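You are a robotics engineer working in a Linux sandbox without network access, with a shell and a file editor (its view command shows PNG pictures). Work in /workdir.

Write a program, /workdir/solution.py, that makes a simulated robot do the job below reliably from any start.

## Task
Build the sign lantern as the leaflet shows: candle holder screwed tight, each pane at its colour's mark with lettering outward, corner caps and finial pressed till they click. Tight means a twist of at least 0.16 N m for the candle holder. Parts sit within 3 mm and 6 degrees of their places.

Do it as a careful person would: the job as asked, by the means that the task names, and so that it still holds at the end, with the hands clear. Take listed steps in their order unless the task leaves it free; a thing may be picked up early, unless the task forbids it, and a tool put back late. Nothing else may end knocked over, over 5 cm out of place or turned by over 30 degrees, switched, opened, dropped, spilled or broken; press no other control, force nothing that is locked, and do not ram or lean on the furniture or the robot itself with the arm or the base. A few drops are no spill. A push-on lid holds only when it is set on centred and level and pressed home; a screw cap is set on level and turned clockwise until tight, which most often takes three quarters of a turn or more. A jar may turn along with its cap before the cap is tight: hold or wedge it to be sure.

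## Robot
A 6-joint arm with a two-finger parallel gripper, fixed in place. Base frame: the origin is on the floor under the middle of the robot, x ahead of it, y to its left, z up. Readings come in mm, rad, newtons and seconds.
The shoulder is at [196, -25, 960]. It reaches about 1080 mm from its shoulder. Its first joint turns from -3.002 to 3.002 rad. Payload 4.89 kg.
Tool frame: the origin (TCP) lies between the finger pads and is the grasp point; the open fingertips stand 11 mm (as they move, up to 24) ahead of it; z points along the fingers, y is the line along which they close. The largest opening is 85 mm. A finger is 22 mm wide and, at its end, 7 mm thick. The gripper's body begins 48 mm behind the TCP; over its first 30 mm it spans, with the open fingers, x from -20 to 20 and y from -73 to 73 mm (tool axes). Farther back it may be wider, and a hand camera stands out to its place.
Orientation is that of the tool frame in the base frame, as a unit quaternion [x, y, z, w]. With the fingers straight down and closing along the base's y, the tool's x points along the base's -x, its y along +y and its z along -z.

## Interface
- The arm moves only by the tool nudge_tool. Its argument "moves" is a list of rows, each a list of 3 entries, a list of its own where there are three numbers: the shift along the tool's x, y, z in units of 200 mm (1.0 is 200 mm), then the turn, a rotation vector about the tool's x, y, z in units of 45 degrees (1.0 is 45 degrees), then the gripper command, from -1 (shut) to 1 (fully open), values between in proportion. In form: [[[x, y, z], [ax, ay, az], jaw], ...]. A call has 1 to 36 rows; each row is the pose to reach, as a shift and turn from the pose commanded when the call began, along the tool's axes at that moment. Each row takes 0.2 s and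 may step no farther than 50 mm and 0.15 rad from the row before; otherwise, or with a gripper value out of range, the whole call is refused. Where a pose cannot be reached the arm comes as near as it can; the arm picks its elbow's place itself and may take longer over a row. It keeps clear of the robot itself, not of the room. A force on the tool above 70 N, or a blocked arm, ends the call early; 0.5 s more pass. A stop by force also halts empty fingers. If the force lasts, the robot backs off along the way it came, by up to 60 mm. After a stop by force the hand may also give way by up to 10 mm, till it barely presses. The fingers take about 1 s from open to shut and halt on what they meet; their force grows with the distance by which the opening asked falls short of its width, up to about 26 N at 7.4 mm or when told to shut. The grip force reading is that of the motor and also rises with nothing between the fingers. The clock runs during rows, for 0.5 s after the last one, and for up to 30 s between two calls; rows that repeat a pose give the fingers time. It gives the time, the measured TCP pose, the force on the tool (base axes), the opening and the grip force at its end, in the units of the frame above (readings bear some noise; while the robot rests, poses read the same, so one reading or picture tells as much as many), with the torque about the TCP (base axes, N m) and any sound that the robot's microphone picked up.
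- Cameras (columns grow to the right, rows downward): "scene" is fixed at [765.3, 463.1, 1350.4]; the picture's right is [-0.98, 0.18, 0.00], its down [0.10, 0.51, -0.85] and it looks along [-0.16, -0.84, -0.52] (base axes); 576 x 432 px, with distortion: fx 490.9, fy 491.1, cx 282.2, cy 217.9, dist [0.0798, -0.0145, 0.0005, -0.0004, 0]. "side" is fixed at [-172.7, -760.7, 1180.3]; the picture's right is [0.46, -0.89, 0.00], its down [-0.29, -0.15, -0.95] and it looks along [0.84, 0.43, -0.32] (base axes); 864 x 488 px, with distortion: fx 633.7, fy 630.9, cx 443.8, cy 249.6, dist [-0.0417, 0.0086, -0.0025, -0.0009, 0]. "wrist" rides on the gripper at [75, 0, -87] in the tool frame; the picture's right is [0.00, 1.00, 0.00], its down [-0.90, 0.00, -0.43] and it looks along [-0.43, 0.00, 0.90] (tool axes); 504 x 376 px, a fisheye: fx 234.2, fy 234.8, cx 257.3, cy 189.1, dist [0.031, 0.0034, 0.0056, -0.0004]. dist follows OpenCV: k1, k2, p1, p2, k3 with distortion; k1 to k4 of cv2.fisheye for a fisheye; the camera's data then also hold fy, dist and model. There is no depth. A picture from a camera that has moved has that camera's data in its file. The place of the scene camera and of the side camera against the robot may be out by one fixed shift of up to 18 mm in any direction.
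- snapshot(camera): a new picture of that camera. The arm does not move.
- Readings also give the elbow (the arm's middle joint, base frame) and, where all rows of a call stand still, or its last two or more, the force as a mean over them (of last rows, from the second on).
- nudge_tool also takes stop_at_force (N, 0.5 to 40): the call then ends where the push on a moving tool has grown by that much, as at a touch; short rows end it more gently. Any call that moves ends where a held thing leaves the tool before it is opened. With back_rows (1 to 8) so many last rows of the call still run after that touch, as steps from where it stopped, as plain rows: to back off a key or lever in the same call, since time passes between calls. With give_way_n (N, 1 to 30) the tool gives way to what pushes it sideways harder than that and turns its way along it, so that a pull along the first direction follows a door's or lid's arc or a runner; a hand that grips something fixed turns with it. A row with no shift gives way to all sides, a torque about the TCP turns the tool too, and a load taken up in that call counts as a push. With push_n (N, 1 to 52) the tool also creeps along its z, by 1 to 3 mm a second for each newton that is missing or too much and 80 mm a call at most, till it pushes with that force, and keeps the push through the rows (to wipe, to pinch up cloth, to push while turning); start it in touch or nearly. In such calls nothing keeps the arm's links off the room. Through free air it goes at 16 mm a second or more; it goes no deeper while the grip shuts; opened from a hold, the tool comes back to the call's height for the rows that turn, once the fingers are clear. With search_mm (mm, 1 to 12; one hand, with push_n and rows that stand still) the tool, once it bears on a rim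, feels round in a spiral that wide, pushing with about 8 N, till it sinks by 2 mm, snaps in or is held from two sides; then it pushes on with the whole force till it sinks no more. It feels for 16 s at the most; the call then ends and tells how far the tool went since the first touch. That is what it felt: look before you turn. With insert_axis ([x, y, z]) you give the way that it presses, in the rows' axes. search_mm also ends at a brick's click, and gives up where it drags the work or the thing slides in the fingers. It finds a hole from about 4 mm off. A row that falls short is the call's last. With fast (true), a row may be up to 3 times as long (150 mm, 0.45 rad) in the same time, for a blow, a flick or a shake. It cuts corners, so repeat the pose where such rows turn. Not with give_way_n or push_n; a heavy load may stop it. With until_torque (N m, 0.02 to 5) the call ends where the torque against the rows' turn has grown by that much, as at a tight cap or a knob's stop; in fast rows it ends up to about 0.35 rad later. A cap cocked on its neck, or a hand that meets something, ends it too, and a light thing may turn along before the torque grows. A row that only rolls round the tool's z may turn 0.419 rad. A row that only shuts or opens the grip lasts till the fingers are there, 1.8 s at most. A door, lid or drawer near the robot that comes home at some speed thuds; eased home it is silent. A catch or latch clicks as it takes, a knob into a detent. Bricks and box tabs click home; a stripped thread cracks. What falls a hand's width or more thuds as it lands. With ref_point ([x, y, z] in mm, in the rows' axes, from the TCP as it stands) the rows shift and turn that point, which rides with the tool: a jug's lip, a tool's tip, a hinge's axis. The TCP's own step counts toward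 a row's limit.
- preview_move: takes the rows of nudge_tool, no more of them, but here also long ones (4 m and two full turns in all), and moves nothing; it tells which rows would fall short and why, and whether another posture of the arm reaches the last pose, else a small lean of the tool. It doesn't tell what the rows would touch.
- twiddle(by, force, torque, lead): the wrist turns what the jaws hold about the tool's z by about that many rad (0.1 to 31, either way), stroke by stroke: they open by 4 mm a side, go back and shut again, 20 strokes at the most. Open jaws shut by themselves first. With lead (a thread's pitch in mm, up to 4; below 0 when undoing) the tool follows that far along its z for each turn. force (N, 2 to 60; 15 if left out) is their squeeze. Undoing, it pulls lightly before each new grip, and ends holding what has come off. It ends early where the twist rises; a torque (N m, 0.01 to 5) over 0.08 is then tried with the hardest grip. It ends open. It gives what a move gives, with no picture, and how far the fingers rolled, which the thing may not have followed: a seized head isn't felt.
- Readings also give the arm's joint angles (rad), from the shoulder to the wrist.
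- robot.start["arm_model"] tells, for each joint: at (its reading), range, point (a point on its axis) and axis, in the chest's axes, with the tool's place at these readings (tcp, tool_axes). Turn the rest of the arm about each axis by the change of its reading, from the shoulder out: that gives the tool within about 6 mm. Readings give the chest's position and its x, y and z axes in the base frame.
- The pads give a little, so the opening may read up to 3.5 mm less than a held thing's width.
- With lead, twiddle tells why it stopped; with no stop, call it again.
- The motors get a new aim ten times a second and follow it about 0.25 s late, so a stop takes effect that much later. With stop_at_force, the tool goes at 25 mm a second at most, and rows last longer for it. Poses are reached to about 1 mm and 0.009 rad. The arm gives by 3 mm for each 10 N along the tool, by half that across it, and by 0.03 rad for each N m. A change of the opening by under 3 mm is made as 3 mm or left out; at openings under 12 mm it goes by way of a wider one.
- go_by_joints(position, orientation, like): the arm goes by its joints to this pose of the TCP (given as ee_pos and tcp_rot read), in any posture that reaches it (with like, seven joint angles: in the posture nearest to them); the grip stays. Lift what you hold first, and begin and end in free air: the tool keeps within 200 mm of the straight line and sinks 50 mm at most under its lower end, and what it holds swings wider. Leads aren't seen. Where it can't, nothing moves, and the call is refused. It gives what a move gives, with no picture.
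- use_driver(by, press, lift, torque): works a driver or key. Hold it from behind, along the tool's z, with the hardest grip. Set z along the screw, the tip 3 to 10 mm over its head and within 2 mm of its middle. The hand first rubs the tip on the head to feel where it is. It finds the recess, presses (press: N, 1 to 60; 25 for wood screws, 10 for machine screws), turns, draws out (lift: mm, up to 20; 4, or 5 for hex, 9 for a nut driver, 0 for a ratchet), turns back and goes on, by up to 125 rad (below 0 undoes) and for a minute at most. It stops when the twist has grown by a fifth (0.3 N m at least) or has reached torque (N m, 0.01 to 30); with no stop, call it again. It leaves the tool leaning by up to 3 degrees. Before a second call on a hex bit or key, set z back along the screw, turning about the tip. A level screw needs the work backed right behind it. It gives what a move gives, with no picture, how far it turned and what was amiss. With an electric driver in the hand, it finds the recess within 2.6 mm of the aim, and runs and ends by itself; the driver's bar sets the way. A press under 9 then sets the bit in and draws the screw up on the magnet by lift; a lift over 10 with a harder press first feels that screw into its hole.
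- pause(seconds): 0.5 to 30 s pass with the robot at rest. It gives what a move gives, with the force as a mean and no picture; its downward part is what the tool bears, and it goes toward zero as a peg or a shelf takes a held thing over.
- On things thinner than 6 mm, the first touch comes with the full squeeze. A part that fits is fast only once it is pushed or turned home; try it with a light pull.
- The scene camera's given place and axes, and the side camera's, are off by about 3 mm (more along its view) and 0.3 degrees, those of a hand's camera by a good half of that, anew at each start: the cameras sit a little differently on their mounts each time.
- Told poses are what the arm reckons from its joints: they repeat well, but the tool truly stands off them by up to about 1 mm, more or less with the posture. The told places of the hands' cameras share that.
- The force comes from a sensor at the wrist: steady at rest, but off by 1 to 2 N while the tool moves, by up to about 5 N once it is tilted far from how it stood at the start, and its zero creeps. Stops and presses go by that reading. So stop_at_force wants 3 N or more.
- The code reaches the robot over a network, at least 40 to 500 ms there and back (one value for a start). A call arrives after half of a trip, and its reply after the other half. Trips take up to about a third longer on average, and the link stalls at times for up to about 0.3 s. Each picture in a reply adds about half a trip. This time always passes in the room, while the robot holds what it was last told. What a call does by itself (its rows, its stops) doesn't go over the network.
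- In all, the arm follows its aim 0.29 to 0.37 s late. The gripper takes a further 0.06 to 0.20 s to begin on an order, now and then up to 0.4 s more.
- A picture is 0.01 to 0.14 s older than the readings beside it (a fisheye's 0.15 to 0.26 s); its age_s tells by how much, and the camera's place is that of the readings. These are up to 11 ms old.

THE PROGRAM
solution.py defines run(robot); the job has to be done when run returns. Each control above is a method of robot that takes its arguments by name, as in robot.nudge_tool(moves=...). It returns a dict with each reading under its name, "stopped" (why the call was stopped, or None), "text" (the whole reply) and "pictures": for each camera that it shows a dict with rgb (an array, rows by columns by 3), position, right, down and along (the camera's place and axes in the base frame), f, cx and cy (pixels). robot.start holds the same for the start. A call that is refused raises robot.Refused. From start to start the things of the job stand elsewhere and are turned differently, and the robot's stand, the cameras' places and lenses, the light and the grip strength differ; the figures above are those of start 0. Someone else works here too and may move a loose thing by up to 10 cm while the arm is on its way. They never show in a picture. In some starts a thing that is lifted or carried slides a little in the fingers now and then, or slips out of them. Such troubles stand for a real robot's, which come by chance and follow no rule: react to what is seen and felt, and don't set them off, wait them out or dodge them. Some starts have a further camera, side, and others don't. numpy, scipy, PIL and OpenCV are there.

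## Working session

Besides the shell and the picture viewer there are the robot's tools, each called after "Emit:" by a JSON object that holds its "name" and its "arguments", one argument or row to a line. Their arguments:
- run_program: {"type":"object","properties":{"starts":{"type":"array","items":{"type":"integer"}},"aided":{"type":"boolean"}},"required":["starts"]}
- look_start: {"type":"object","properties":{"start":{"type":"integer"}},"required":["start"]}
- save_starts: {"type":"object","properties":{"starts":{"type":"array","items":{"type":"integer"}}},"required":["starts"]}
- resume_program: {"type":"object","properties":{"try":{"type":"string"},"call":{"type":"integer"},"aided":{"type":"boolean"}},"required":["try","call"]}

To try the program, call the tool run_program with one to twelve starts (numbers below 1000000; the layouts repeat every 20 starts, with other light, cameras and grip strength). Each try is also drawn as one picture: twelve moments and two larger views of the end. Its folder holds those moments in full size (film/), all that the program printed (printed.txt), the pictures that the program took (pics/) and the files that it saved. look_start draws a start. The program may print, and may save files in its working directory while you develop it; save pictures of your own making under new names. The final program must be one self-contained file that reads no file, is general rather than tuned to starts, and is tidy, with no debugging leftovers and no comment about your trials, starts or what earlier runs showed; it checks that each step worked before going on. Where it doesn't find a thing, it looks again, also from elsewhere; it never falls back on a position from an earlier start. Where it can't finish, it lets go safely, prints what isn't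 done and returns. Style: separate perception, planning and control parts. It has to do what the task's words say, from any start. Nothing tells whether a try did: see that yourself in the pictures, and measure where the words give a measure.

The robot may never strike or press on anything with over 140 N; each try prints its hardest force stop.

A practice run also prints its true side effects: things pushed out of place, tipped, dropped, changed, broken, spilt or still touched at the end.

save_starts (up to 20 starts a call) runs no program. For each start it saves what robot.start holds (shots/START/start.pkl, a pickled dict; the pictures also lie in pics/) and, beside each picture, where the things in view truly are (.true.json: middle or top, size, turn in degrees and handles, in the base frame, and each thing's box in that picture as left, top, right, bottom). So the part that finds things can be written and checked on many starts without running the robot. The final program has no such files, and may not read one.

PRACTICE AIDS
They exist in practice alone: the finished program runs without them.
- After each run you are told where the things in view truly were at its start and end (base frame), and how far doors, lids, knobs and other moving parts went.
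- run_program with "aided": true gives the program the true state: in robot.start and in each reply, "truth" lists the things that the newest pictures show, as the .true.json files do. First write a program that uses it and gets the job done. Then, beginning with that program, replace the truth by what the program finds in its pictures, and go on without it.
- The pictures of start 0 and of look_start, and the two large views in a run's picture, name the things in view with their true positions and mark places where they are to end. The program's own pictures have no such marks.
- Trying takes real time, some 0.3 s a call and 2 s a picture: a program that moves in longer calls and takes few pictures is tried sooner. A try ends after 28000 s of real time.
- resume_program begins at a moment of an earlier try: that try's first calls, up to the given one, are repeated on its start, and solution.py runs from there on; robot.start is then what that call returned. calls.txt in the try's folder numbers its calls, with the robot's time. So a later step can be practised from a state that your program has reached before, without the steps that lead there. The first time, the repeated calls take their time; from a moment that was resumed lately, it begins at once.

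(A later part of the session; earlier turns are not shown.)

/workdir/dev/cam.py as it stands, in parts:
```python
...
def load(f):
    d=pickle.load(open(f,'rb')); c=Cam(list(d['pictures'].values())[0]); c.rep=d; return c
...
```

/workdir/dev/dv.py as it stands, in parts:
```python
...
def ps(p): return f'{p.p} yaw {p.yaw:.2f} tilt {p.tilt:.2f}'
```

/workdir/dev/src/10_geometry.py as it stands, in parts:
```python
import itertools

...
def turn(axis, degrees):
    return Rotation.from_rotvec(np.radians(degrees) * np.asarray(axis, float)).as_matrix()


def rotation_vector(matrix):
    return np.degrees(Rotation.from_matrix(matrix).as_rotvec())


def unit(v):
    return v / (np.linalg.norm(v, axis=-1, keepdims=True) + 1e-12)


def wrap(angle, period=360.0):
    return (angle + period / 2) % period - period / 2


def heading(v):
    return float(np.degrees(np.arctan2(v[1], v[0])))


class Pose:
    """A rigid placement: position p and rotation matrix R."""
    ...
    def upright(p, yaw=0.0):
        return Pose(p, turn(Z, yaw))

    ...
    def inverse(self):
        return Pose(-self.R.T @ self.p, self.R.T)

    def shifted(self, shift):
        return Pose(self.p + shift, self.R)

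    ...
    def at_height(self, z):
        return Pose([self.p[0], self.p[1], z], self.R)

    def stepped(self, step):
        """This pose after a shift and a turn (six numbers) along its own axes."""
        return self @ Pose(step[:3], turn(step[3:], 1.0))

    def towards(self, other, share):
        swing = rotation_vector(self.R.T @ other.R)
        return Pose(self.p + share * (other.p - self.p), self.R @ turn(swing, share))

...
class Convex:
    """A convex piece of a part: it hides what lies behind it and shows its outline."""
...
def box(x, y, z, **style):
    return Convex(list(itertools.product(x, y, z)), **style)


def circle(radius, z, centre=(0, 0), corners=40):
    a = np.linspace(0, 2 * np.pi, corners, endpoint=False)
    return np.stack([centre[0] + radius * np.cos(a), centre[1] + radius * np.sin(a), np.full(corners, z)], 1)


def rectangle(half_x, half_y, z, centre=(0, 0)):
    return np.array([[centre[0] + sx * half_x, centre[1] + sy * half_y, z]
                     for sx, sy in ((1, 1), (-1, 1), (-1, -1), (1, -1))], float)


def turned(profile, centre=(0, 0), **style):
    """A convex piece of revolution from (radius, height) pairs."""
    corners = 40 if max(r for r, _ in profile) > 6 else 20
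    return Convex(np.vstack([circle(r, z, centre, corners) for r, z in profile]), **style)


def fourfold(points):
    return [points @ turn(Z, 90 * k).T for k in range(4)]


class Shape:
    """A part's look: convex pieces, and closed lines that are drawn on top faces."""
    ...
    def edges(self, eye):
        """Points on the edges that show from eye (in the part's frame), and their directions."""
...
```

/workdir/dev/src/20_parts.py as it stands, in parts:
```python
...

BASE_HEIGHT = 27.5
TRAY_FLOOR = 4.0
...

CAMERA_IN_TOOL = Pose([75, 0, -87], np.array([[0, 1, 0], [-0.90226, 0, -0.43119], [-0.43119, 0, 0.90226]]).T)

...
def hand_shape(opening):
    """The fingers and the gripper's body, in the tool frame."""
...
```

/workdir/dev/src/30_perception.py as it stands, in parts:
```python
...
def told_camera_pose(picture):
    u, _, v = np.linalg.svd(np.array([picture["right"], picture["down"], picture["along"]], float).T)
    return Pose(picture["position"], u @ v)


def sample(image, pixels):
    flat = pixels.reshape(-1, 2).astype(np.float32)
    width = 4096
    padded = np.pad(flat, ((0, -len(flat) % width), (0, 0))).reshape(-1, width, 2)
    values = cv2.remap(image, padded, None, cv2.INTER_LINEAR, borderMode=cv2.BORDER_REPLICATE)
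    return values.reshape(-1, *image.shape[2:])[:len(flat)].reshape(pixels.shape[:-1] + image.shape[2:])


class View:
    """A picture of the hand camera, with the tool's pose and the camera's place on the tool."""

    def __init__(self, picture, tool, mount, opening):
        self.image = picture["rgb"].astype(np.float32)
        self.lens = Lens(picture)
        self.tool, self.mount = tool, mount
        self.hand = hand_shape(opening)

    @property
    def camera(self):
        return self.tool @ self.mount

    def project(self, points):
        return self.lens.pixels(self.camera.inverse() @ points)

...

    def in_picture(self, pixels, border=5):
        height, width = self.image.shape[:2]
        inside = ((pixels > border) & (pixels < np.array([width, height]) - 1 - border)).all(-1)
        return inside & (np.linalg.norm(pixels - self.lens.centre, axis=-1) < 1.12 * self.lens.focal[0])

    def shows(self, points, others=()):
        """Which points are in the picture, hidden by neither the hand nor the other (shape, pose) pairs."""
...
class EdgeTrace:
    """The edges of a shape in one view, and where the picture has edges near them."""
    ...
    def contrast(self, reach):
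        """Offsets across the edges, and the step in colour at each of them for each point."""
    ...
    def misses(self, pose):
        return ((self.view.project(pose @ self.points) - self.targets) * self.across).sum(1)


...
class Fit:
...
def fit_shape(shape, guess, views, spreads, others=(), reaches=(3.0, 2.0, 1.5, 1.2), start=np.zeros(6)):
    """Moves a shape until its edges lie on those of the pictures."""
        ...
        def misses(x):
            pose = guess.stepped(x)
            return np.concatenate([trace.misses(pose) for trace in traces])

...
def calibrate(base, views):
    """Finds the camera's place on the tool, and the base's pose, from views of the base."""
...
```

View /workdir/tmp/a.png

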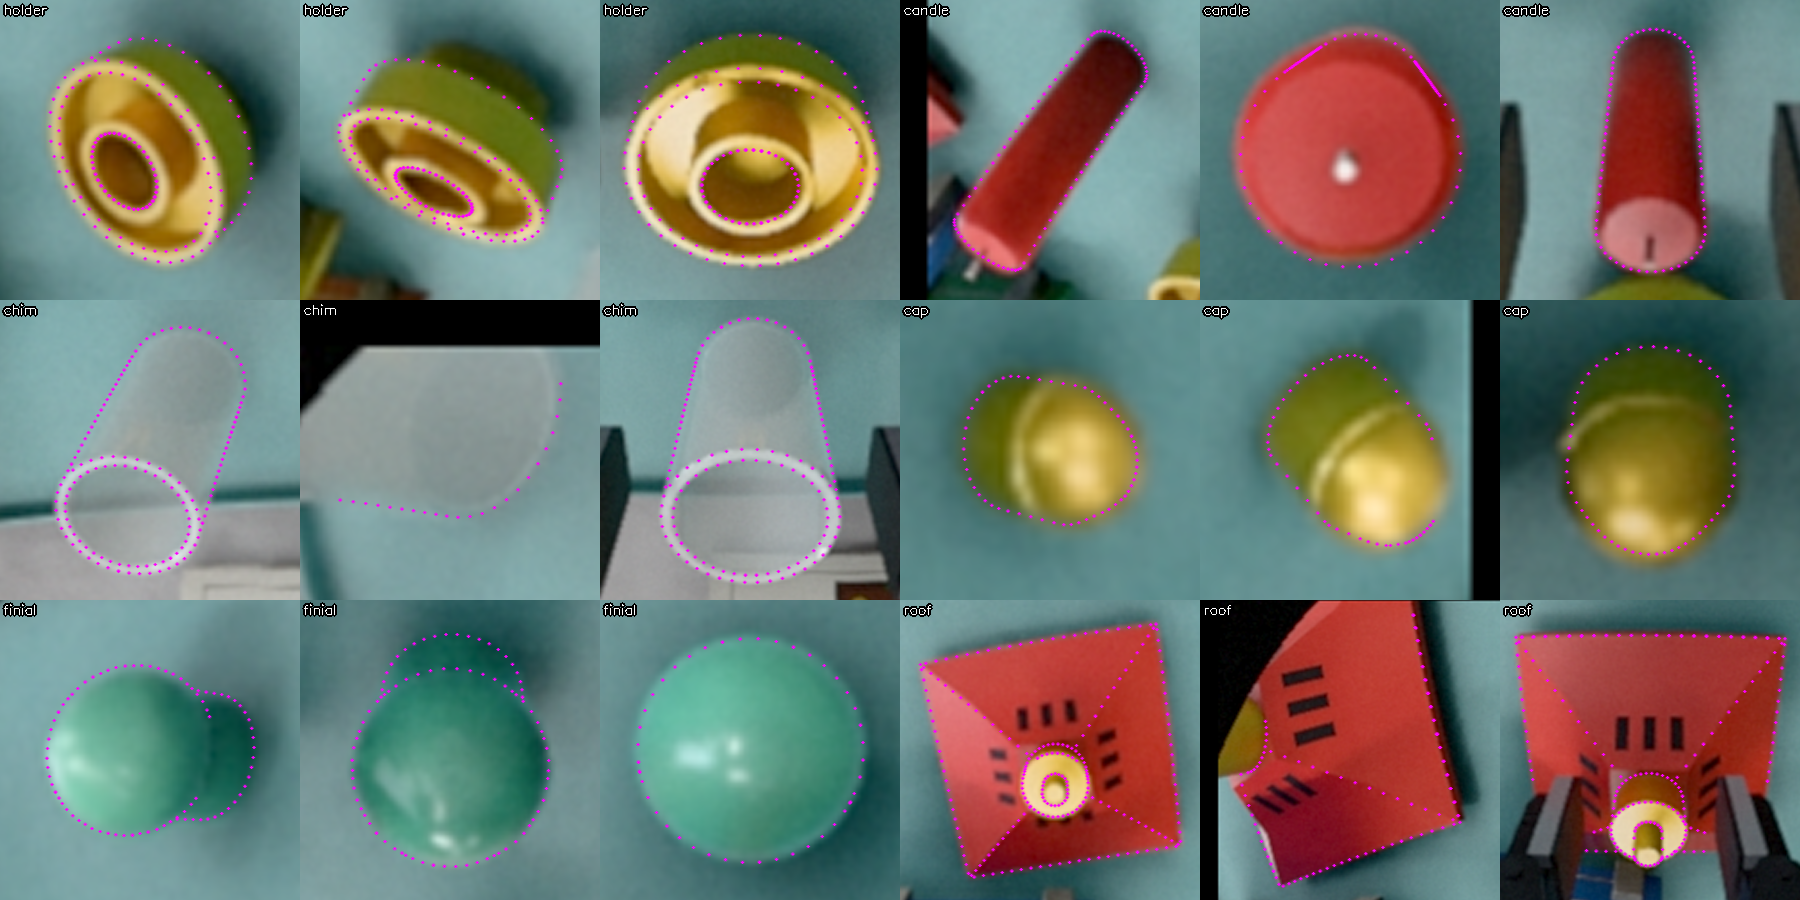

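```bash
cd /workdir; python3 - <<'E'
s=open('dev/src/20_parts.py').read()
a=s.index('BASE_HEIGHT'); b=s.index('CAMERA_IN_TOOL')
s=s[:a]+'''BASE_HEIGHT, TRAY_FLOOR = 28.0, 4.0
CORNER, MARK = 55.0, 66.6
POST_LENGTH, TENON, PIN = 110.0, 15.0, 20.0
PANE_HEIGHT, FRAME_THICKNESS = 108.0, 10.0


def dome(radius, centre, start=0):
    return [(radius * np.cos(a), centre + radius * np.sin(a)) for a in np.radians(np.arange(start, 90, 17))]


BASE = Shape([box((-75, 75), (-75, 75), (-20, 0), shown=False)],
             fourfold(rectangle(5.43, 5.43, 0.0, (CORNER, CORNER)))
             + fourfold(rectangle(6.73, 32.24, 0.5, (MARK, 0))), spacing=3.0)
HOLDER = Shape([turned([(15, 0), (15, 11.5)], shown=False), turned([(22.4, 11.3), (22.4, 22.7)])],
               [circle(8.4, 25.7), circle(10.5, 25.7)], spacing=3.0)
CANDLE = Shape([turned([(7.9, 0), (7.9, 49), (7.2, 50)], creases=False)], [circle(7.2, 50)])
CHIMNEY = Shape([turned([(19, 0), (19, 72)])], [circle(16.6, 72)], spacing=3.0)
POST = Shape([box((-9, 9), (-9, 9), (0, POST_LENGTH)),
              turned([(3.75, 110), (3.75, 128), (2.2, 130)], creases=False),
              box((-5, 5), (-5, 5), (-TENON, 0), shown=False)], spacing=3.0)
PANE = Shape([box((-50, 50), (-1.5, 1.5), (0, PANE_HEIGHT))], spacing=3.0)
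FRAME = Shape([box((-70, 70), (-70, 70), (0, 10), creases=False)],
              [rectangle(38, 38, 10)] + fourfold(circle(4.75, 10, (CORNER, CORNER), 16)), spacing=4.0)
CAP = Shape([turned([(8.3, 0), (8.3, 10.5)] + dome(8, 11, 17), creases=False)])
ROOF = Shape([Convex(np.vstack([rectangle(43, 43, 8.5), rectangle(43, 43, 11), rectangle(12, 12, 39)]),
                     creases=False),
              turned([(10.1, 39), (10.1, 53)]), turned([(3.7, 53), (3.7, 61.5), (2.3, 63)], creases=False)],
             spacing=3.0)
FINIAL = Shape([turned([(9.9, 0), (9.9, 10)], creases=False), turned(dome(12.5, 17.7, -34), creases=False)])

# Hue (middle, half width), least saturation, and range of brightness.
COLOURS = {
    "brass": (52, 20, 0.35, (35, 256)), "red": (357, 13, 0.42, (45, 256)), "jade": (155, 12, 0.30, (40, 256)),
    "wood": (17, 13, 0.20, (18, 200)), "teal": (180, 13, 0.22, (35, 256)), "green": (140, 18, 0.42, (45, 256)),
    "yellow": (55, 11, 0.55, (70, 256)), "orange": (23, 10, 0.55, (110, 256)), "blue": (215, 14, 0.45, (50, 256)),
}
PANE_COLOURS = ("yellow", "blue", "orange", "green")


class Kind:
    """A kind of loose part, and what tells it from afar.

    Each sign is a colour, a height, and the rings (radii) that do and that do not have that colour.
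    """

    def __init__(self, name, shape, signs, rest=0.0, symmetry=None, colour=None):
        self.name, self.shape, self.signs = name, shape, signs
        self.rest = rest              # height of its origin over the tray's floor
        self.symmetry = symmetry      # turn after which it looks the same; None for round parts
        self.colour = colour or signs[0][0]


KINDS = {kind.name: kind for kind in [
    Kind("candle holder", HOLDER, [("brass", 20, (0, 20), (28, 34))]),
    Kind("candle", CANDLE, [("red", h, (0, 6), (13, 19)) for h in (10, 28, 46)]),
    Kind("chimney", CHIMNEY, [("glass", 72, (16.5, 19), (21.5, 25)), ("glass", 72, (16.5, 19), (10, 14))]),
    Kind("post", POST, [("wood", h, (0, 7), (17, 23)) for h in (20, 60, 100)] + [("brass", 122, (0, 3), (8, 12))],
         rest=16.0, symmetry=90),
    Kind("top frame", FRAME, [("wood", 10, (55, 67), (0, 30)), ("wood", 10, (55, 67), (102, 110))],
         rest=8.0, symmetry=90),
    Kind("corner cap", CAP, [("brass", 11, (0, 6), (14, 20))]),
    Kind("roof", ROOF, [("red", 14, (26, 38), (64, 72))], symmetry=90),
    Kind("finial", FINIAL, [("jade", 18, (0, 10), (18, 24))]),
    *[Kind(f"{colour} pane", PANE, [(colour, h, (0, 3), None) for h in (35, 70, 100)], symmetry=180)
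      for colour in PANE_COLOURS],
]}

'''+s[b:]
open('dev/src/20_parts.py','w').write(s)
s=open('dev/src/30_perception.py').read()
s=s.replace('''        self.hand = hand_shape(opening)
''','''        self.hand = hand_shape(opening)
        self._colours = {}
''')
s=s.replace('''    def in_picture(self''','''    def colour(self, name):
        if name not in self._colours:
            self._colours[name] = colour_map(self.image, name)
        return self._colours[name]

    @functools.cached_property
    def open_area(self):
        """1 for pixels that show the room, 0 for the hand and the picture's dark corners."""
        height, width = self.image.shape[:2]
        pixels = np.stack(np.meshgrid(np.arange(2, width, 4), np.arange(2, height, 4)), -1).astype(float)
        far = self.camera.p + 400 * self.rays(pixels.reshape(-1, 2))
        return cv2.resize(self.shows(far).reshape(pixels.shape[:2]).astype(np.float32), (width, height))

    def in_picture(self''')
s=s.replace('''class View:''','''def colour_map(image, name):
    """For each pixel, how well it has the named colour, from 0 to 1."""
    if name == "glass":
        pale = np.log(image.min(2) + 20)
        return np.clip(3 * (pale - cv2.medianBlur(pale, 5)) + 2 * (pale - cv2.blur(pale, (11, 11))), 0, 1)
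    middle, width, least, (dark, bright) = COLOURS[name]
    hue, saturation, value = cv2.split(cv2.cvtColor(image, cv2.COLOR_RGB2HSV))
    margins = [(width - np.abs(wrap(hue - middle))) / 5, (saturation - least) / 0.12,
               (value - dark) / 20, (bright + 10 - value) / 20]
    return np.clip(0.5 + np.min(margins, 0), 0, 1).astype(np.float32)


class View:''')
s+='''
def align(shape, guess, views, span, yaws=(0.0,), others=()):
    """Tries level shifts of up to span mm, and turns, for the pose with the most contrast on its edges."""
    steps = np.arange(-span, span + 0.1, max(0.75, span / 8))
    twists = (0.0,) if len(yaws) == 1 else (-2.0, 0.0, 2.0)
    trials = np.array(list(itertools.product(steps, steps, twists)))
    moves = np.eye(6)[[0, 1, 5]] * 0.1
    best, reach = (-1.0, guess), 30
    for yaw in yaws:
        pose = Pose(guess.p, turn(Z, yaw) @ guess.R)
        total, count = np.zeros(len(trials)), 0
        for view in views:
            trace = EdgeTrace(view, shape, pose, others)
            if not len(trace.points):
                continue
            trace.targets = trace.pixels
            slopes = np.stack([trace.misses(pose.stepped(move)) / 0.1 for move in moves])
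            _, step = trace.contrast(reach)
            columns = np.clip(np.round((trials @ slopes + reach) / trace.STEP).astype(int), 0, step.shape[1] - 1)
            total += np.sqrt(np.minimum(step, 70))[np.arange(len(step)), columns].sum(1)
            count += len(step)
        if count and total.max() / count > best[0]:
            dx, dy, twist = trials[total.argmax()]
            best = (total.max() / count, pose.stepped([dx, dy, 0, 0, 0, twist]))
    return best[1]


class TopMap:
    """Level slices through the room around a place, coloured from several views."""

    def __init__(self, views, centre, half_size, cell=1.5):
        self.views, self.cell = views, cell
        steps = np.arange(-half_size, half_size + cell, cell)
        self.places = np.stack(np.meshgrid(centre[0] + steps, centre[1] + steps), -1)

    def slice(self, colour, z):
        points = np.concatenate([self.places, np.full(self.places.shape[:2] + (1,), z)], -1)
        total, weight = 0.0, 0.02
        for view in self.views:
            pixels = view.project(points)
            seen = sample(view.open_area, pixels) * (300 / np.linalg.norm(points - view.camera.p, axis=-1)) ** 2
            total, weight = total + seen * sample(view.colour(colour), pixels), weight + seen
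        return (total / weight).astype(np.float32)

    def ring_mean(self, plane, radii):
        n = int(np.ceil(radii[1] / self.cell))
        r = self.cell * np.hypot(*np.mgrid[-n:n + 1, -n:n + 1])
        kernel = ((r >= radii[0]) & (r <= radii[1])).astype(np.float32)
        return cv2.filter2D(plane, -1, kernel / kernel.sum())

    def likeness(self, kind, z):
        scores = []
        for colour, height, inside, outside in kind.signs:
            plane = self.slice(colour, z + height)
            scores.append(self.ring_mean(plane, inside) - (self.ring_mean(plane, outside) if outside else 0))
        return np.mean(scores, 0) if len(scores) == 1 else (np.mean(scores, 0) + np.min(scores, 0)) / 2

    def peaks(self, score, count, apart, least):
        score, found = score.copy(), []
        while len(found) < count and score.max() > least:
            at = np.unravel_index(score.argmax(), score.shape)
            found.append((self.places[at], float(score[at])))
            score[np.linalg.norm(self.places - self.places[at], axis=-1) < apart] = -1
        return found

    def ridge(self, score):
        """The middle and the direction of the strongest long streak."""
        n = int(48 / self.cell)
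        best = (-1.0, None, None)
        for yaw in range(0, 180, 3):
            kernel = np.zeros((2 * n + 1, 2 * n + 1), np.float32)
            end = np.round(n * turn(Z, yaw)[:2, 0]).astype(int)
            cv2.line(kernel, tuple(map(int, n - end)), tuple(map(int, n + end)), 1.0)
            streak = cv2.filter2D(score, -1, kernel / kernel.sum())
            at = np.unravel_index(streak.argmax(), streak.shape)
            if streak[at] > best[0]:
                best = (float(streak[at]), self.places[at], yaw)
        return best


def find_base(view):
    """Finds the base by its marks in a view from above; None if it does not show."""
    def blobs(colour):
        mask = (view.colour(colour) * view.open_area > 0.5).astype(np.uint8)
        _, _, stats, centres = cv2.connectedComponentsWithStats(mask)
        areas = stats[1:, cv2.CC_STAT_AREA]
        rays = view.rays(centres[1:][(areas > 25) & (areas < 6000)])
        return [ray / -ray[2] for ray in rays if ray[2] < -0.5]

    guesses = []
    for trio in itertools.product(*(blobs(colour) for colour in ("blue", "green", "yellow"))):
        for k in range(3):
            a, b, c = trio[k:] + trio[:k]
            middle, span = (a + b) / 2, np.linalg.norm(a - b)
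            depth = 2 * MARK / max(span, 1e-6)
            arm = (c - middle) * depth
            error = abs(np.linalg.norm(arm) - MARK) + abs(arm @ unit(a - b))
            if error < 12 and 100 < depth < 700:
                guesses.append((error, Pose.upright(view.camera.p + depth * middle, heading(a - b))))
    fits = [fit_shape(BASE, pose, [view], (20, 20, 20, 0, 0, 20), reaches=(4, 3, 2, 1.5))
            for _, pose in sorted(guesses, key=lambda guess: guess[0])[:6]]
    fits = [fit for fit in fits if fit.support > 0.6 and fit.count > 120]
    return max(fits, key=lambda fit: fit.support).pose if fits else None


def read_marks(base, views):
    """For each pane colour, the side of the base (0 to 3, in quarter turns from its x) that bears its mark."""
    likeness = np.zeros((4, 4))
    for side, points in enumerate(fourfold(np.array([[MARK, y, 0.5] for y in range(-26, 27, 4)]))):
        for view in views:
            pixels = view.project(base @ points)[view.shows(base @ points)]
            if len(pixels):
                likeness[side] += [sample(view.colour(colour), pixels).sum() for colour in PANE_COLOURS]
    sides = max(itertools.permutations(range(4)), key=lambda order: likeness[list(order), range(4)].sum())
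    return dict(zip(PANE_COLOURS, sides))


def find_trays(views, centre, table_z):
    """The middles of the large teal areas on the table."""
    top = TopMap(views, centre, 650, cell=5.0)
    mask = cv2.morphologyEx((top.slice("teal", table_z) > 0.5).astype(np.uint8), cv2.MORPH_CLOSE, np.ones((3, 3)))
    count, labels, stats, _ = cv2.connectedComponentsWithStats(mask)
    areas = [(stats[i, cv2.CC_STAT_AREA] * top.cell ** 2, i) for i in range(1, count)]
    return [np.array([*cv2.minAreaRect(top.places[labels == i].astype(np.float32))[0], table_z])
            for area, i in sorted(areas, reverse=True)[:3] if area > 15000]

'''
open('dev/src/30_perception.py','w').write(s)
s=open('dev/src/10_geometry.py').read()
open('dev/src/10_geometry.py','w').write(s.replace('import itertools','import functools\nimport itertools'))
E
cat > dev/src/40_control.py <<'E'

# ======================================================================================
# Control
# ======================================================================================


class Trouble(Exception):
    """A step did not work out as it should."""


class Slipped(Trouble):
    """The held part has left the fingers."""


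def tool_rotation(facing, lean=0.0):
    """Fingers down, the camera's side towards the heading facing; lean swings the tips away from that side."""
    return turn(Z, facing) @ turn(X, 180) @ turn(Y, -lean)


def facing_of(tool):
    return heading(tool.R[:, 1]) + 90.0


class Arm:
    """Moves the arm and the fingers, and keeps their latest readings."""

    ROW_SHIFT, ROW_TURN, CALL_ROWS = 42.0, 7.8, 36

    def __init__(self, robot):
        self.robot = robot
        self.jaw = 1.0
        self.mount = CAMERA_IN_TOOL
        self.axis = np.array(robot.start["arm_model"]["point"][0]) + robot.start["chest position"]
        self.camera_offsets = []
        self._read(robot.start)
        self.aim = self.tool

    def _read(self, reply):
        self.tool = Pose(reply["ee_pos"], Rotation.from_quat(reply["tcp_rot"]).as_matrix())
        self.force, self.torque = np.array(reply["contact_force"]), np.array(reply["ft_torque"])
        self.opening, self.stopped, self.text = reply["grip_width"], reply["stopped"], reply["text"]

    def bearing(self, p):
        """The heading from the arm's first joint to a place."""
        return heading(np.asarray(p)[:2] - self.axis[:2])

    def wrist_roll(self, tool):
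        """How far the tool is turned from the middle of the last joint's range."""
        return wrap(facing_of(tool) - self.bearing(tool.p) - 168.0)

    def send(self, poses, **options):
        """One call through the given poses. Returns whether it ran to its end."""
        back = self.aim.inverse()
        steps = [back @ pose for pose in poses]
        rows = [[(step.p / 200).tolist(), (rotation_vector(step.R) / 45).tolist(), self.jaw] for step in steps]
        self._read(self.robot.nudge_tool(moves=rows, **options))
        if self.stopped or "push_n" in options or "give_way_n" in options:
            self.aim = self.tool
        else:
            self.aim = poses[-1]
        if self.stopped and "left the tool" in self.stopped:
            raise Slipped("it slipped out of the fingers")
        return not self.stopped

    def _leg(self, start, end, speed):
        """Rows along a straight line, easing in and out, that keep the last joint within its range."""
        swing = (wrap(self.bearing(end.p) - self.bearing(start.p))
                 + self.wrist_roll(end) - self.wrist_roll(start))
        unswung = Pose(end.p, turn(Z, -swing) @ end.R)
        angle = abs(swing) + np.linalg.norm(rotation_vector(start.R.T @ unswung.R))
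        size = max(np.linalg.norm(end.p - start.p) / self.ROW_SHIFT, angle / self.ROW_TURN) / speed
        count = int(np.ceil(size)) + 3
        ramp = np.minimum(1.0, np.minimum(np.arange(1, count + 1), np.arange(count, 0, -1)) / 4)
        poses = [(share, start.towards(unswung, share)) for share in np.cumsum(ramp) / ramp.sum()]
        return [Pose(pose.p, turn(Z, swing * share) @ pose.R) for share, pose in poses]

    def move(self, *stops, speed=1.0):
        """Goes through free air by way of the given poses."""
        poses, last = [], self.aim
        for stop in stops:
            if np.linalg.norm(stop.p - last.p) > 0.05 or not np.allclose(stop.R, last.R, atol=1e-3):
                poses += self._leg(last, stop, speed)
                last = stop
        poses.append(last)
        while poses:
            count = 1
            while (count < min(len(poses), self.CALL_ROWS)
                   and np.linalg.norm(rotation_vector(self.aim.R.T @ poses[count].R)) < 165):
                count += 1
            if not self.send(poses[:count]):
                raise Trouble(f"the arm was stopped: {self.stopped}")
            poses = poses[count:]
        if np.linalg.norm(self.tool.p - self.aim.p) > 3:
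            self.aim = self.tool

    def set_opening(self, opening):
        self.jaw = float(np.clip(2 * opening / 85 - 1, -1, 1))
        self.send([self.aim] * 2)

    def look(self):
        """A picture of the hand camera; it also gives the finest reading of the tool's pose."""
        picture = self.robot.snapshot(camera="wrist")["pictures"]["wrist"]
        tool = told_camera_pose(picture) @ CAMERA_IN_TOOL.inverse()
        if len(self.camera_offsets) < 7:
            self.camera_offsets.append(tool.p - self.tool.p)
        self.tool = tool.shifted(-np.mean(self.camera_offsets, 0))
        return View(picture, self.tool, self.mount, self.opening)

E
cat > dev/survey.py <<'E'

def viewpoint(target, distance, facing, lean=0.0):
    R = tool_rotation(facing, lean)
    return Pose(target - R @ (CAMERA_IN_TOOL.p + distance * (turn(Y, -8) @ Z)), R)

def run(robot):
    import pickle
    arm=Arm(robot); log={}
    def keep(name,v): log.setdefault(name,[]).append(dict(img=v.image.astype(np.uint8),lens=v.lens.__dict__,tool=(v.tool.p,v.tool.R),opening=arm.opening)); return v
    pic=robot.start['pictures']['scene']; cam=told_camera_pose(pic)
    hint=cam.p+cam.R[:,2]*(800-cam.p[2])/cam.R[2,2]; print('hint',hint)
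    b=arm.bearing(hint); 
    arm.move(arm.aim.at_height(1090), Pose([*(arm.axis+600*turn(Z,b)[:,0])[:2],1090],tool_rotation(b+180)))
    over=keep('over',arm.look()); base=find_base(over); print('base',base.p,base.yaw)
    f=arm.bearing(base.p)+180
    views=[]
    for df,lean,d in [(-80,0,190),(0,-22,215),(0,25,200),(80,0,190),(0,0,170)]:
        arm.move(viewpoint(base.p,d,f+df,lean)); views.append(keep('cal',arm.look()))
    arm.mount,fit=calibrate(base,views); base=fit.pose; over.mount=arm.mount
    print(arm.mount.p,base.p,base.yaw,fit.support,read_marks(base,views))
    arm.move(arm.aim.at_height(1000),viewpoint(base.p,430,f)); over=keep('over2',arm.look())
    trays=find_trays([over],base.p,base.p[2]-BASE_HEIGHT); print(trays)
    for k,t in enumerate(trays):
        f=arm.bearing(t)+180
        for df,lean in [(-55,22),(0,3),(55,22)]:
            arm.move(viewpoint(t,340,f+df,lean)); keep(f'tray{k}',arm.look())
    log['mount']=(arm.mount.p,arm.mount.R); log['base']=(base.p,base.R); log['trays']=trays
    pickle.dump(log,open('survey.pkl','wb'))
E
cat dev/src/[1-4]*.py dev/survey.py > solution.py
python3 - <<'E'
import sys; sys.path.insert(0,'dev')
from dv import *
import json
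for i in range(20):
    s=pickle.load(open(f'shots/{i}/start.pkl','rb')); pic=s['pictures']['wrist']
    v=View(pic,told_camera_pose(pic)@CAMERA_IN_TOOL.inverse(),CAMERA_IN_TOOL,85); b=find_base(v)
    t=json.load(open(f'shots/{i}/pics/000_scene.true.json'))['things'][0]
    cam=told_camera_pose(s['pictures']['scene']); hint=cam.p+cam.R[:,2]*(800-cam.p[2])/cam.R[2,2]
    print(i,t['centre'],t['yaw'],'hint',hint[:2]-t['centre'][:2],None if b is None else (ps(b),read_marks(b,[v])))
E
```

```text
0 [658.0, -365.0, 751.0] -130.0 hint [-56.23 -54.5 ] None
1 [542.0, -452.0, 751.0] -138.0 hint [97.8  34.53] ('[ 540.6  -450.1   755.09] yaw -48.48 tilt 0.00', {'yellow': 1, 'blue': 0, 'orange': 3, 'green': 2})
2 [666.0, -293.0, 751.0] -49.0 hint [-82.99 -15.05] ('[ 662.5  -293.39  756.27] yaw 41.34 tilt 0.00', {'yellow': 1, 'blue': 0, 'orange': 3, 'green': 2})
3 [607.0, -313.0, 751.0] -132.0 hint [ -5.96 -32.4 ] ('[ 607.03 -310.57  758.84] yaw -41.33 tilt 0.00', {'yellow': 1, 'blue': 0, 'orange': 3, 'green': 2})
4 [459.0, -368.0, 751.0] 125.0 hint [-45.87 -43.93] ('[ 457.4  -367.55  757.02] yaw -145.55 tilt 0.00', {'yellow': 1, 'blue': 0, 'orange': 3, 'green': 2})
5 [569.0, -271.0, 751.0] -132.0 hint [-50.18 -34.02] None
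6 [591.0, -232.0, 751.0] -135.0 hint [ -36.24 -127.41] ('[ 590.96 -232.18  757.72] yaw -44.59 tilt 0.00', {'yellow': 1, 'blue': 0, 'orange': 3, 'green': 2})
7 [513.0, -357.0, 751.0] -144.0 hint [-41.77 -50.54] ('[ 511.82 -355.95  758.66] yaw -54.13 tilt 0.00', {'yellow': 1, 'blue': 0, 'orange': 3, 'green': 2})
8 [601.0, -427.0, 751.0] -142.0 hint [-35.31 -22.68] None
9 [648.0, -272.0, 751.0] -149.0 hint [-14.48 -79.05] ('[ 645.48 -274.05  755.5 ] yaw -58.78 tilt 0.00', {'yellow': 1, 'blue': 0, 'orange': 3, 'green': 2})
10 [720.0, -347.0, 751.0] -57.0 hint [-56.41  -9.4 ] ('[ 717.81 -347.14  759.26] yaw 32.59 tilt 0.00', {'yellow': 1, 'blue': 0, 'orange': 3, 'green': 2})
11 [556.0, -326.0, 751.0] 57.0 hint [229.51 -50.3 ] None
12 [602.0, -369.0, 751.0] -148.0 hint [-64.47 -31.42] None
13 [569.0, -494.0, 751.0] -138.0 hint [-18.8  -60.54] ('[ 569.46 -495.99  757.17] yaw -47.98 tilt 0.00', {'yellow': 1, 'blue': 0, 'orange': 3, 'green': 2})
14 [565.0, -402.0, 751.0] -147.0 hint [ -27.91 -179.92] ('[ 562.91 -403.62  754.59] yaw -56.96 tilt 0.00', {'yellow': 1, 'blue': 0, 'orange': 3, 'green': 2})
15 [577.0, -361.0, 751.0] -139.0 hint [-23.8  -41.23] ('[ 574.29 -361.57  756.03] yaw -48.69 tilt 0.00', {'yellow': 1, 'blue': 0, 'orange': 3, 'green': 2})
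16 [571.0, -326.0, 751.0] 139.0 hint [-106.4 -141. ] ('[ 569.3  -326.64  759.36] yaw -131.03 tilt 0.00', {'yellow': 1, 'blue': 0, 'orange': 3, 'green': 2})
17 [527.0, -296.0, 751.0] -130.0 hint [-36.97 -75.62] ('[ 526.06 -297.32  756.78] yaw -40.51 tilt 0.00', {'yellow': 1, 'blue': 0, 'orange': 3, 'green': 2})
18 [624.0, -330.0, 751.0] -143.0 hint [-20.4  -28.31] None
19 [559.0, -415.0, 751.0] -134.0 hint [-50.28 -16.08] ('[ 557.91 -412.7   759.46] yaw -44.12 tilt 0.00', {'yellow': 1, 'blue': 0, 'orange': 3, 'green': 2})
```

Emit:
{"name": "run_program", "arguments": {
  "starts": [21,42,63,90,112,133]
}}

```text
start 21: the program ran to its end; ended at 51 s after 26 calls; force stops 0; side effects: none; picture: runs/008_start21/film.png
truly, at the start (base frame, mm): sign lantern base middle [542.0, -452.0, 751.0], turned -138.0 degrees; sign candle middle [383.0, -544.0, 759.0], turned -134.0 degrees; glass chimney middle [490.0, -646.0, 770.0], turned -134.0 degrees; lantern post middle [850.0, -269.0, 807.0], turned -137.0 degrees; lantern post middle [805.0, -311.0, 807.0], turned -137.0 degrees; lantern post middle [759.0, -353.0, 807.0], turned -137.0 degrees; lantern post middle [714.0, -395.0, 807.0], turned -137.0 degrees; green lantern pane middle [341.0, -702.0, 788.0], turned -134.0 degrees; orange lantern pane middle [403.0, -761.0, 788.0], turned -134.0 degrees; blue lantern pane middle [310.0, -672.0, 788.0], turned -134.0 degrees; yellow lantern pane middle [372.0, -732.0, 788.0], turned -134.0 degrees; lantern top frame middle [705.0, -183.0, 747.0], turned -137.0 degrees; lantern roof middle [251.0, -616.0, 765.0], turned -134.0 degrees; candle holder middle [432.0, -590.0, 747.0], turned -134.0 degrees; corner cap middle [571.0, -229.0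, 743.0], turned -137.0 degrees; corner cap middle [606.0, -267.0, 743.0], turned -137.0 degrees
truly, at the end (base frame, mm): sign lantern base middle [542.0, -452.0, 751.0], turned -138.0 degrees; sign candle middle [383.0, -544.0, 759.0], turned -134.0 degrees; glass chimney middle [490.0, -646.0, 770.0], turned -134.0 degrees; lantern post middle [850.0, -269.0, 807.0], turned -137.0 degrees; lantern post middle [805.0, -311.0, 807.0], turned -137.0 degrees; lantern post middle [759.0, -353.0, 807.0], turned -137.0 degrees; lantern post middle [714.0, -395.0, 807.0], turned -137.0 degrees; green lantern pane middle [341.0, -702.0, 788.0], turned -134.0 degrees; orange lantern pane middle [403.0, -761.0, 788.0], turned -134.0 degrees; blue lantern pane middle [310.0, -672.0, 788.0], turned -134.0 degrees; yellow lantern pane middle [372.0, -732.0, 788.0], turned -134.0 degrees; lantern top frame middle [705.0, -183.0, 747.0], turned -137.0 degrees; lantern roof middle [251.0, -616.0, 765.0], turned -134.0 degrees; candle holder middle [432.0, -590.0, 747.0], turned -134.0 degrees; corner cap middle [571.0, -229.0, 743.0], turned -137.0 degrees; corner cap middle [606.0, -267.0, 743.0], turned -137.0 degrees
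hint [ 492.52557858 -528.85683114  800.        ]
base [ 541.17611556 -451.53032687  760.64738869] -48.61013759095372
[ 75.16362466  -0.39908785 -84.62390916] [ 542.05714319 -451.93885336  757.5658849 ] -48.53664814864909 0.9954545454545455 {'yellow': 1, 'blue': 0, 'orange': 3, 'green': 2}
[array([ 356.93865967, -634.1081543 ,  729.5658849 ]), array([ 712.87817383, -249.84246826,  729.5658849 ])]

start 42: the program ran to its end; ended at 51 s after 26 calls; force stops 0; side effects: none; picture: runs/008_start42/film.png
truly, at the start (base frame, mm): sign lantern base middle [666.0, -293.0, 751.0], turned -49.0 degrees; sign candle middle [477.0, -352.0, 759.0], turned -133.0 degrees; glass chimney middle [585.0, -452.0, 770.0], turned -133.0 degrees; lantern post middle [956.0, -106.0, 807.0], turned -141.0 degrees; lantern post middle [908.0, -146.0, 807.0], turned -141.0 degrees; lantern post middle [860.0, -185.0, 807.0], turned -141.0 degrees; lantern post middle [812.0, -224.0, 807.0], turned -141.0 degrees; green lantern pane middle [438.0, -511.0, 788.0], turned -133.0 degrees; orange lantern pane middle [502.0, -569.0, 788.0], turned -133.0 degrees; blue lantern pane middle [407.0, -482.0, 788.0], turned -133.0 degrees; yellow lantern pane middle [470.0, -540.0, 788.0], turned -133.0 degrees; lantern top frame middle [816.0, -12.0, 747.0], turned -141.0 degrees; lantern roof middle [367.0, -402.0, 765.0], turned -168.0 degrees; candle holder middle [526.0, -398.0, 747.0], turned -133.0 degrees; corner cap middle [679.0, -50.0, 743.0], turned -141.0 degrees; corner cap middle [712.0, -90.0, 743.0], turned -141.0 degrees
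truly, at the end (base frame, mm): sign lantern base middle [666.0, -293.0, 751.0], turned -49.0 degrees; sign candle middle [477.0, -352.0, 759.0], turned -133.0 degrees; glass chimney middle [585.0, -452.0, 770.0], turned -133.0 degrees; lantern post middle [956.0, -106.0, 807.0], turned -141.0 degrees; lantern post middle [908.0, -146.0, 807.0], turned -141.0 degrees; lantern post middle [860.0, -185.0, 807.0], turned -141.0 degrees; lantern post middle [812.0, -224.0, 807.0], turned -141.0 degrees; green lantern pane middle [438.0, -511.0, 788.0], turned -133.0 degrees; orange lantern pane middle [502.0, -569.0, 788.0], turned -133.0 degrees; blue lantern pane middle [407.0, -482.0, 788.0], turned -133.0 degrees; yellow lantern pane middle [470.0, -540.0, 788.0], turned -133.0 degrees; lantern top frame middle [816.0, -12.0, 747.0], turned -141.0 degrees; lantern roof middle [367.0, -402.0, 765.0], turned -168.0 degrees; candle holder middle [526.0, -398.0, 747.0], turned -133.0 degrees; corner cap middle [679.0, -50.0, 743.0], turned -141.0 degrees; corner cap middle [712.0, -90.0, 743.0], turned -141.0 degrees
hint [ 764.48793907 -268.9611689   800.        ]
base [ 664.44651537 -293.05145868  761.92544614] 41.37963804624377
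[ 75.38533222   0.2575554  -82.15059467] [ 665.95752426 -292.41453822  757.49652113] 40.78224277455942 0.996969696969697 {'yellow': 1, 'blue': 0, 'orange': 3, 'green': 2}
[array([ 459.40274048, -447.93505859,  729.49652113]), array([821.06030273, -80.18844604, 729.49652113])]

start 63: the program ran to its end; ended at 50 s after 26 calls; force stops 0; side effects: none; picture: runs/008_start63/film.png
truly, at the start (base frame, mm): sign lantern base middle [607.0, -313.0, 751.0], turned -132.0 degrees; sign candle middle [451.0, -387.0, 759.0], turned -135.0 degrees; glass chimney middle [555.0, -491.0, 770.0], turned -135.0 degrees; lantern post middle [919.0, -130.0, 807.0], turned -135.0 degrees; lantern post middle [875.0, -174.0, 807.0], turned -135.0 degrees; lantern post middle [832.0, -218.0, 807.0], turned -135.0 degrees; lantern post middle [788.0, -262.0, 807.0], turned -135.0 degrees; green lantern pane middle [406.0, -544.0, 788.0], turned -135.0 degrees; orange lantern pane middle [466.0, -605.0, 788.0], turned -135.0 degrees; blue lantern pane middle [375.0, -514.0, 788.0], turned -135.0 degrees; yellow lantern pane middle [436.0, -575.0, 788.0], turned -135.0 degrees; lantern top frame middle [771.0, -49.0, 747.0], turned -135.0 degrees; lantern roof middle [310.0, -484.0, 765.0], turned -151.0 degrees; candle holder middle [499.0, -435.0, 747.0], turned -135.0 degrees; corner cap middle [639.0, -101.0, 743.0], turned -135.0 degrees; corner cap middle [675.0, -138.0, 743.0], turned -135.0 degrees
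truly, at the end (base frame, mm): sign lantern base middle [607.0, -313.0, 751.0], turned -132.0 degrees; sign candle middle [451.0, -387.0, 759.0], turned -135.0 degrees; glass chimney middle [555.0, -491.0, 770.0], turned -135.0 degrees; lantern post middle [919.0, -130.0, 807.0], turned -135.0 degrees; lantern post middle [875.0, -174.0, 807.0], turned -135.0 degrees; lantern post middle [832.0, -218.0, 807.0], turned -135.0 degrees; lantern post middle [788.0, -262.0, 807.0], turned -135.0 degrees; green lantern pane middle [406.0, -544.0, 788.0], turned -135.0 degrees; orange lantern pane middle [466.0, -605.0, 788.0], turned -135.0 degrees; blue lantern pane middle [375.0, -514.0, 788.0], turned -135.0 degrees; yellow lantern pane middle [436.0, -575.0, 788.0], turned -135.0 degrees; lantern top frame middle [771.0, -49.0, 747.0], turned -135.0 degrees; lantern roof middle [310.0, -484.0, 765.0], turned -151.0 degrees; candle holder middle [499.0, -435.0, 747.0], turned -135.0 degrees; corner cap middle [639.0, -101.0, 743.0], turned -135.0 degrees; corner cap middle [675.0, -138.0, 743.0], turned -135.0 degrees
hint [ 563.74318279 -281.04633243  800.        ]
base [ 606.0490409  -313.20953873  757.5193847 ] -41.61524599967795
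[ 76.15793638   1.43208818 -87.1790834 ] [ 606.82233643 -312.86780147  757.16539197] -41.66941129837081 0.953030303030303 {'yellow': 1, 'blue': 0, 'orange': 3, 'green': 2}
[array([ 421.82235718, -475.36779785,  729.16539197]), array([ 779.3223877 , -115.36782837,  729.16539197])]

start 90: the program ran to its end; ended at 60 s after 26 calls; force stops 0; side effects: none; picture: runs/008_start90/film.png
truly, at the start (base frame, mm): sign lantern base middle [720.0, -346.0, 751.0], turned -57.0 degrees; sign candle middle [557.0, -423.0, 759.0], turned -135.0 degrees; glass chimney middle [661.0, -527.0, 770.0], turned -135.0 degrees; lantern post middle [1033.0, -165.0, 807.0], turned -136.0 degrees; lantern post middle [988.0, -208.0, 807.0], turned -136.0 degrees; lantern post middle [943.0, -250.0, 807.0], turned -136.0 degrees; lantern post middle [899.0, -293.0, 807.0], turned -136.0 degrees; green lantern pane middle [512.0, -579.0, 788.0], turned -135.0 degrees; orange lantern pane middle [573.0, -640.0, 788.0], turned -135.0 degrees; blue lantern pane middle [482.0, -549.0, 788.0], turned -135.0 degrees; yellow lantern pane middle [542.0, -610.0, 788.0], turned -135.0 degrees; lantern top frame middle [887.0, -81.0, 747.0], turned -136.0 degrees; lantern roof middle [424.0, -491.0, 765.0], turned -135.0 degrees; candle holder middle [605.0, -470.0, 747.0], turned -135.0 degrees; corner cap middle [753.0, -129.0, 743.0], turned -136.0 degrees; corner cap middle [789.0, -167.0, 743.0], turned -136.0 degrees
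truly, at the end (base frame, mm): sign lantern base middle [720.0, -346.0, 751.0], turned -57.0 degrees; sign candle middle [557.0, -423.0, 759.0], turned -135.0 degrees; glass chimney middle [661.0, -527.0, 770.0], turned -135.0 degrees; lantern post middle [1033.0, -165.0, 807.0], turned -136.0 degrees; lantern post middle [988.0, -208.0, 807.0], turned -136.0 degrees; lantern post middle [943.0, -250.0, 807.0], turned -136.0 degrees; lantern post middle [899.0, -293.0, 807.0], turned -136.0 degrees; green lantern pane middle [512.0, -579.0, 788.0], turned -135.0 degrees; orange lantern pane middle [573.0, -640.0, 788.0], turned -135.0 degrees; blue lantern pane middle [482.0, -549.0, 788.0], turned -135.0 degrees; yellow lantern pane middle [542.0, -610.0, 788.0], turned -135.0 degrees; lantern top frame middle [887.0, -81.0, 747.0], turned -136.0 degrees; lantern roof middle [424.0, -491.0, 765.0], turned -135.0 degrees; candle holder middle [605.0, -470.0, 747.0], turned -135.0 degrees; corner cap middle [753.0, -129.0, 743.0], turned -136.0 degrees; corner cap middle [789.0, -167.0, 743.0], turned -136.0 degrees
hint [ 674.42889898 -358.28278178  800.        ]
base [ 718.89580868 -348.29758318  757.91962743] 32.553730105979504
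[ 74.58845941   0.55059081 -88.55929885] [ 720.4839672  -347.57934102  758.34935041] 32.32423589447031 0.9946969696969697 {'yellow': 1, 'blue': 0, 'orange': 3, 'green': 2}
[array([ 527.98400879, -512.5793457 ,  730.34935041]), array([ 896.50061035, -149.32409668,  730.34935041])]

start 112: the program ran to its end; ended at 58 s after 26 calls; force stops 0; side effects: none; picture: runs/008_start112/film.png
truly, at the start (base frame, mm): sign lantern base middle [602.0, -369.0, 751.0], turned -148.0 degrees; sign candle middle [414.0, -440.0, 759.0], turned -137.0 degrees; glass chimney middle [515.0, -546.0, 770.0], turned -137.0 degrees; lantern post middle [884.0, -165.0, 807.0], turned -135.0 degrees; lantern post middle [840.0, -209.0, 807.0], turned -135.0 degrees; lantern post middle [796.0, -253.0, 807.0], turned -135.0 degrees; lantern post middle [752.0, -297.0, 807.0], turned -135.0 degrees; green lantern pane middle [364.0, -595.0, 788.0], turned -137.0 degrees; orange lantern pane middle [423.0, -658.0, 788.0], turned -137.0 degrees; blue lantern pane middle [334.0, -564.0, 788.0], turned -137.0 degrees; yellow lantern pane middle [393.0, -626.0, 788.0], turned -137.0 degrees; lantern top frame middle [735.0, -85.0, 747.0], turned -135.0 degrees; lantern roof middle [333.0, -471.0, 765.0], turned -67.0 degrees; candle holder middle [460.0, -488.0, 747.0], turned -137.0 degrees; corner cap middle [603.0, -136.0, 743.0], turned -135.0 degrees; corner cap middle [640.0, -173.0, 743.0], turned -135.0 degrees
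truly, at the end (base frame, mm): sign lantern base middle [602.0, -369.0, 751.0], turned -148.0 degrees; sign candle middle [414.0, -440.0, 759.0], turned -137.0 degrees; glass chimney middle [515.0, -546.0, 770.0], turned -137.0 degrees; lantern post middle [884.0, -165.0, 807.0], turned -135.0 degrees; lantern post middle [840.0, -209.0, 807.0], turned -135.0 degrees; lantern post middle [796.0, -253.0, 807.0], turned -135.0 degrees; lantern post middle [752.0, -297.0, 807.0], turned -135.0 degrees; green lantern pane middle [364.0, -595.0, 788.0], turned -137.0 degrees; orange lantern pane middle [423.0, -658.0, 788.0], turned -137.0 degrees; blue lantern pane middle [334.0, -564.0, 788.0], turned -137.0 degrees; yellow lantern pane middle [393.0, -626.0, 788.0], turned -137.0 degrees; lantern top frame middle [735.0, -85.0, 747.0], turned -135.0 degrees; lantern roof middle [333.0, -471.0, 765.0], turned -67.0 degrees; candle holder middle [460.0, -488.0, 747.0], turned -137.0 degrees; corner cap middle [603.0, -136.0, 743.0], turned -135.0 degrees; corner cap middle [640.0, -173.0, 743.0], turned -135.0 degrees
hint [ 550.05179208 -314.05692118  800.        ]
base [ 600.68844912 -369.63081084  753.61882461] -58.12839076260332
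[ 74.81010309   0.27359617 -90.63356546] [ 601.90567076 -369.16682246  756.92545239] -57.77338950891302 0.9742424242424242 {'yellow': 1, 'blue': 0, 'orange': 3, 'green': 2}
[array([ 384.40563965, -529.16693115,  728.92545239]), array([ 744.40576172, -151.66680908,  728.92545239])]

start 133: the program ran to its end; ended at 51 s after 26 calls; force stops 0; side effects: none; picture: runs/008_start133/film.png
truly, at the start (base frame, mm): sign lantern base middle [570.0, -494.0, 751.0], turned -138.0 degrees; sign candle middle [451.0, -608.0, 759.0], turned -135.0 degrees; glass chimney middle [555.0, -711.0, 770.0], turned -135.0 degrees; lantern post middle [911.0, -361.0, 807.0], turned -138.0 degrees; lantern post middle [865.0, -402.0, 807.0], turned -138.0 degrees; lantern post middle [819.0, -444.0, 807.0], turned -138.0 degrees; lantern post middle [772.0, -485.0, 807.0], turned -138.0 degrees; green lantern pane middle [406.0, -765.0, 788.0], turned -135.0 degrees; orange lantern pane middle [467.0, -825.0, 788.0], turned -135.0 degrees; blue lantern pane middle [376.0, -734.0, 788.0], turned -135.0 degrees; yellow lantern pane middle [437.0, -795.0, 788.0], turned -135.0 degrees; lantern top frame middle [767.0, -272.0, 747.0], turned -138.0 degrees; lantern roof middle [318.0, -677.0, 765.0], turned -135.0 degrees; candle holder middle [499.0, -655.0, 747.0], turned -135.0 degrees; corner cap middle [632.0, -316.0, 743.0], turned -138.0 degrees; corner cap middle [667.0, -355.0, 743.0], turned -138.0 degrees
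truly, at the end (base frame, mm): sign lantern base middle [570.0, -494.0, 751.0], turned -138.0 degrees; sign candle middle [451.0, -608.0, 759.0], turned -135.0 degrees; glass chimney middle [555.0, -711.0, 770.0], turned -135.0 degrees; lantern post middle [911.0, -361.0, 807.0], turned -138.0 degrees; lantern post middle [865.0, -402.0, 807.0], turned -138.0 degrees; lantern post middle [819.0, -444.0, 807.0], turned -138.0 degrees; lantern post middle [772.0, -485.0, 807.0], turned -138.0 degrees; green lantern pane middle [406.0, -765.0, 788.0], turned -135.0 degrees; orange lantern pane middle [467.0, -825.0, 788.0], turned -135.0 degrees; blue lantern pane middle [376.0, -734.0, 788.0], turned -135.0 degrees; yellow lantern pane middle [437.0, -795.0, 788.0], turned -135.0 degrees; lantern top frame middle [767.0, -272.0, 747.0], turned -138.0 degrees; lantern roof middle [318.0, -677.0, 765.0], turned -135.0 degrees; candle holder middle [499.0, -655.0, 747.0], turned -135.0 degrees; corner cap middle [632.0, -316.0, 743.0], turned -138.0 degrees; corner cap middle [667.0, -355.0, 743.0], turned -138.0 degrees
hint [ 589.60722126 -582.75695442  800.        ]
base [ 566.48115218 -492.66989172  756.54092138] -48.12526654355453
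[ 75.01709238   1.64898445 -87.61808715] [ 569.44093527 -494.24589538  757.69556507] -47.804259188258364 0.9939393939393939 {'yellow': 1, 'blue': 0, 'orange': 3, 'green': 2}
[array([ 424.440979  , -699.24597168,  729.69556507]), array([ 774.09197998, -339.77416992,  729.69556507])]
```

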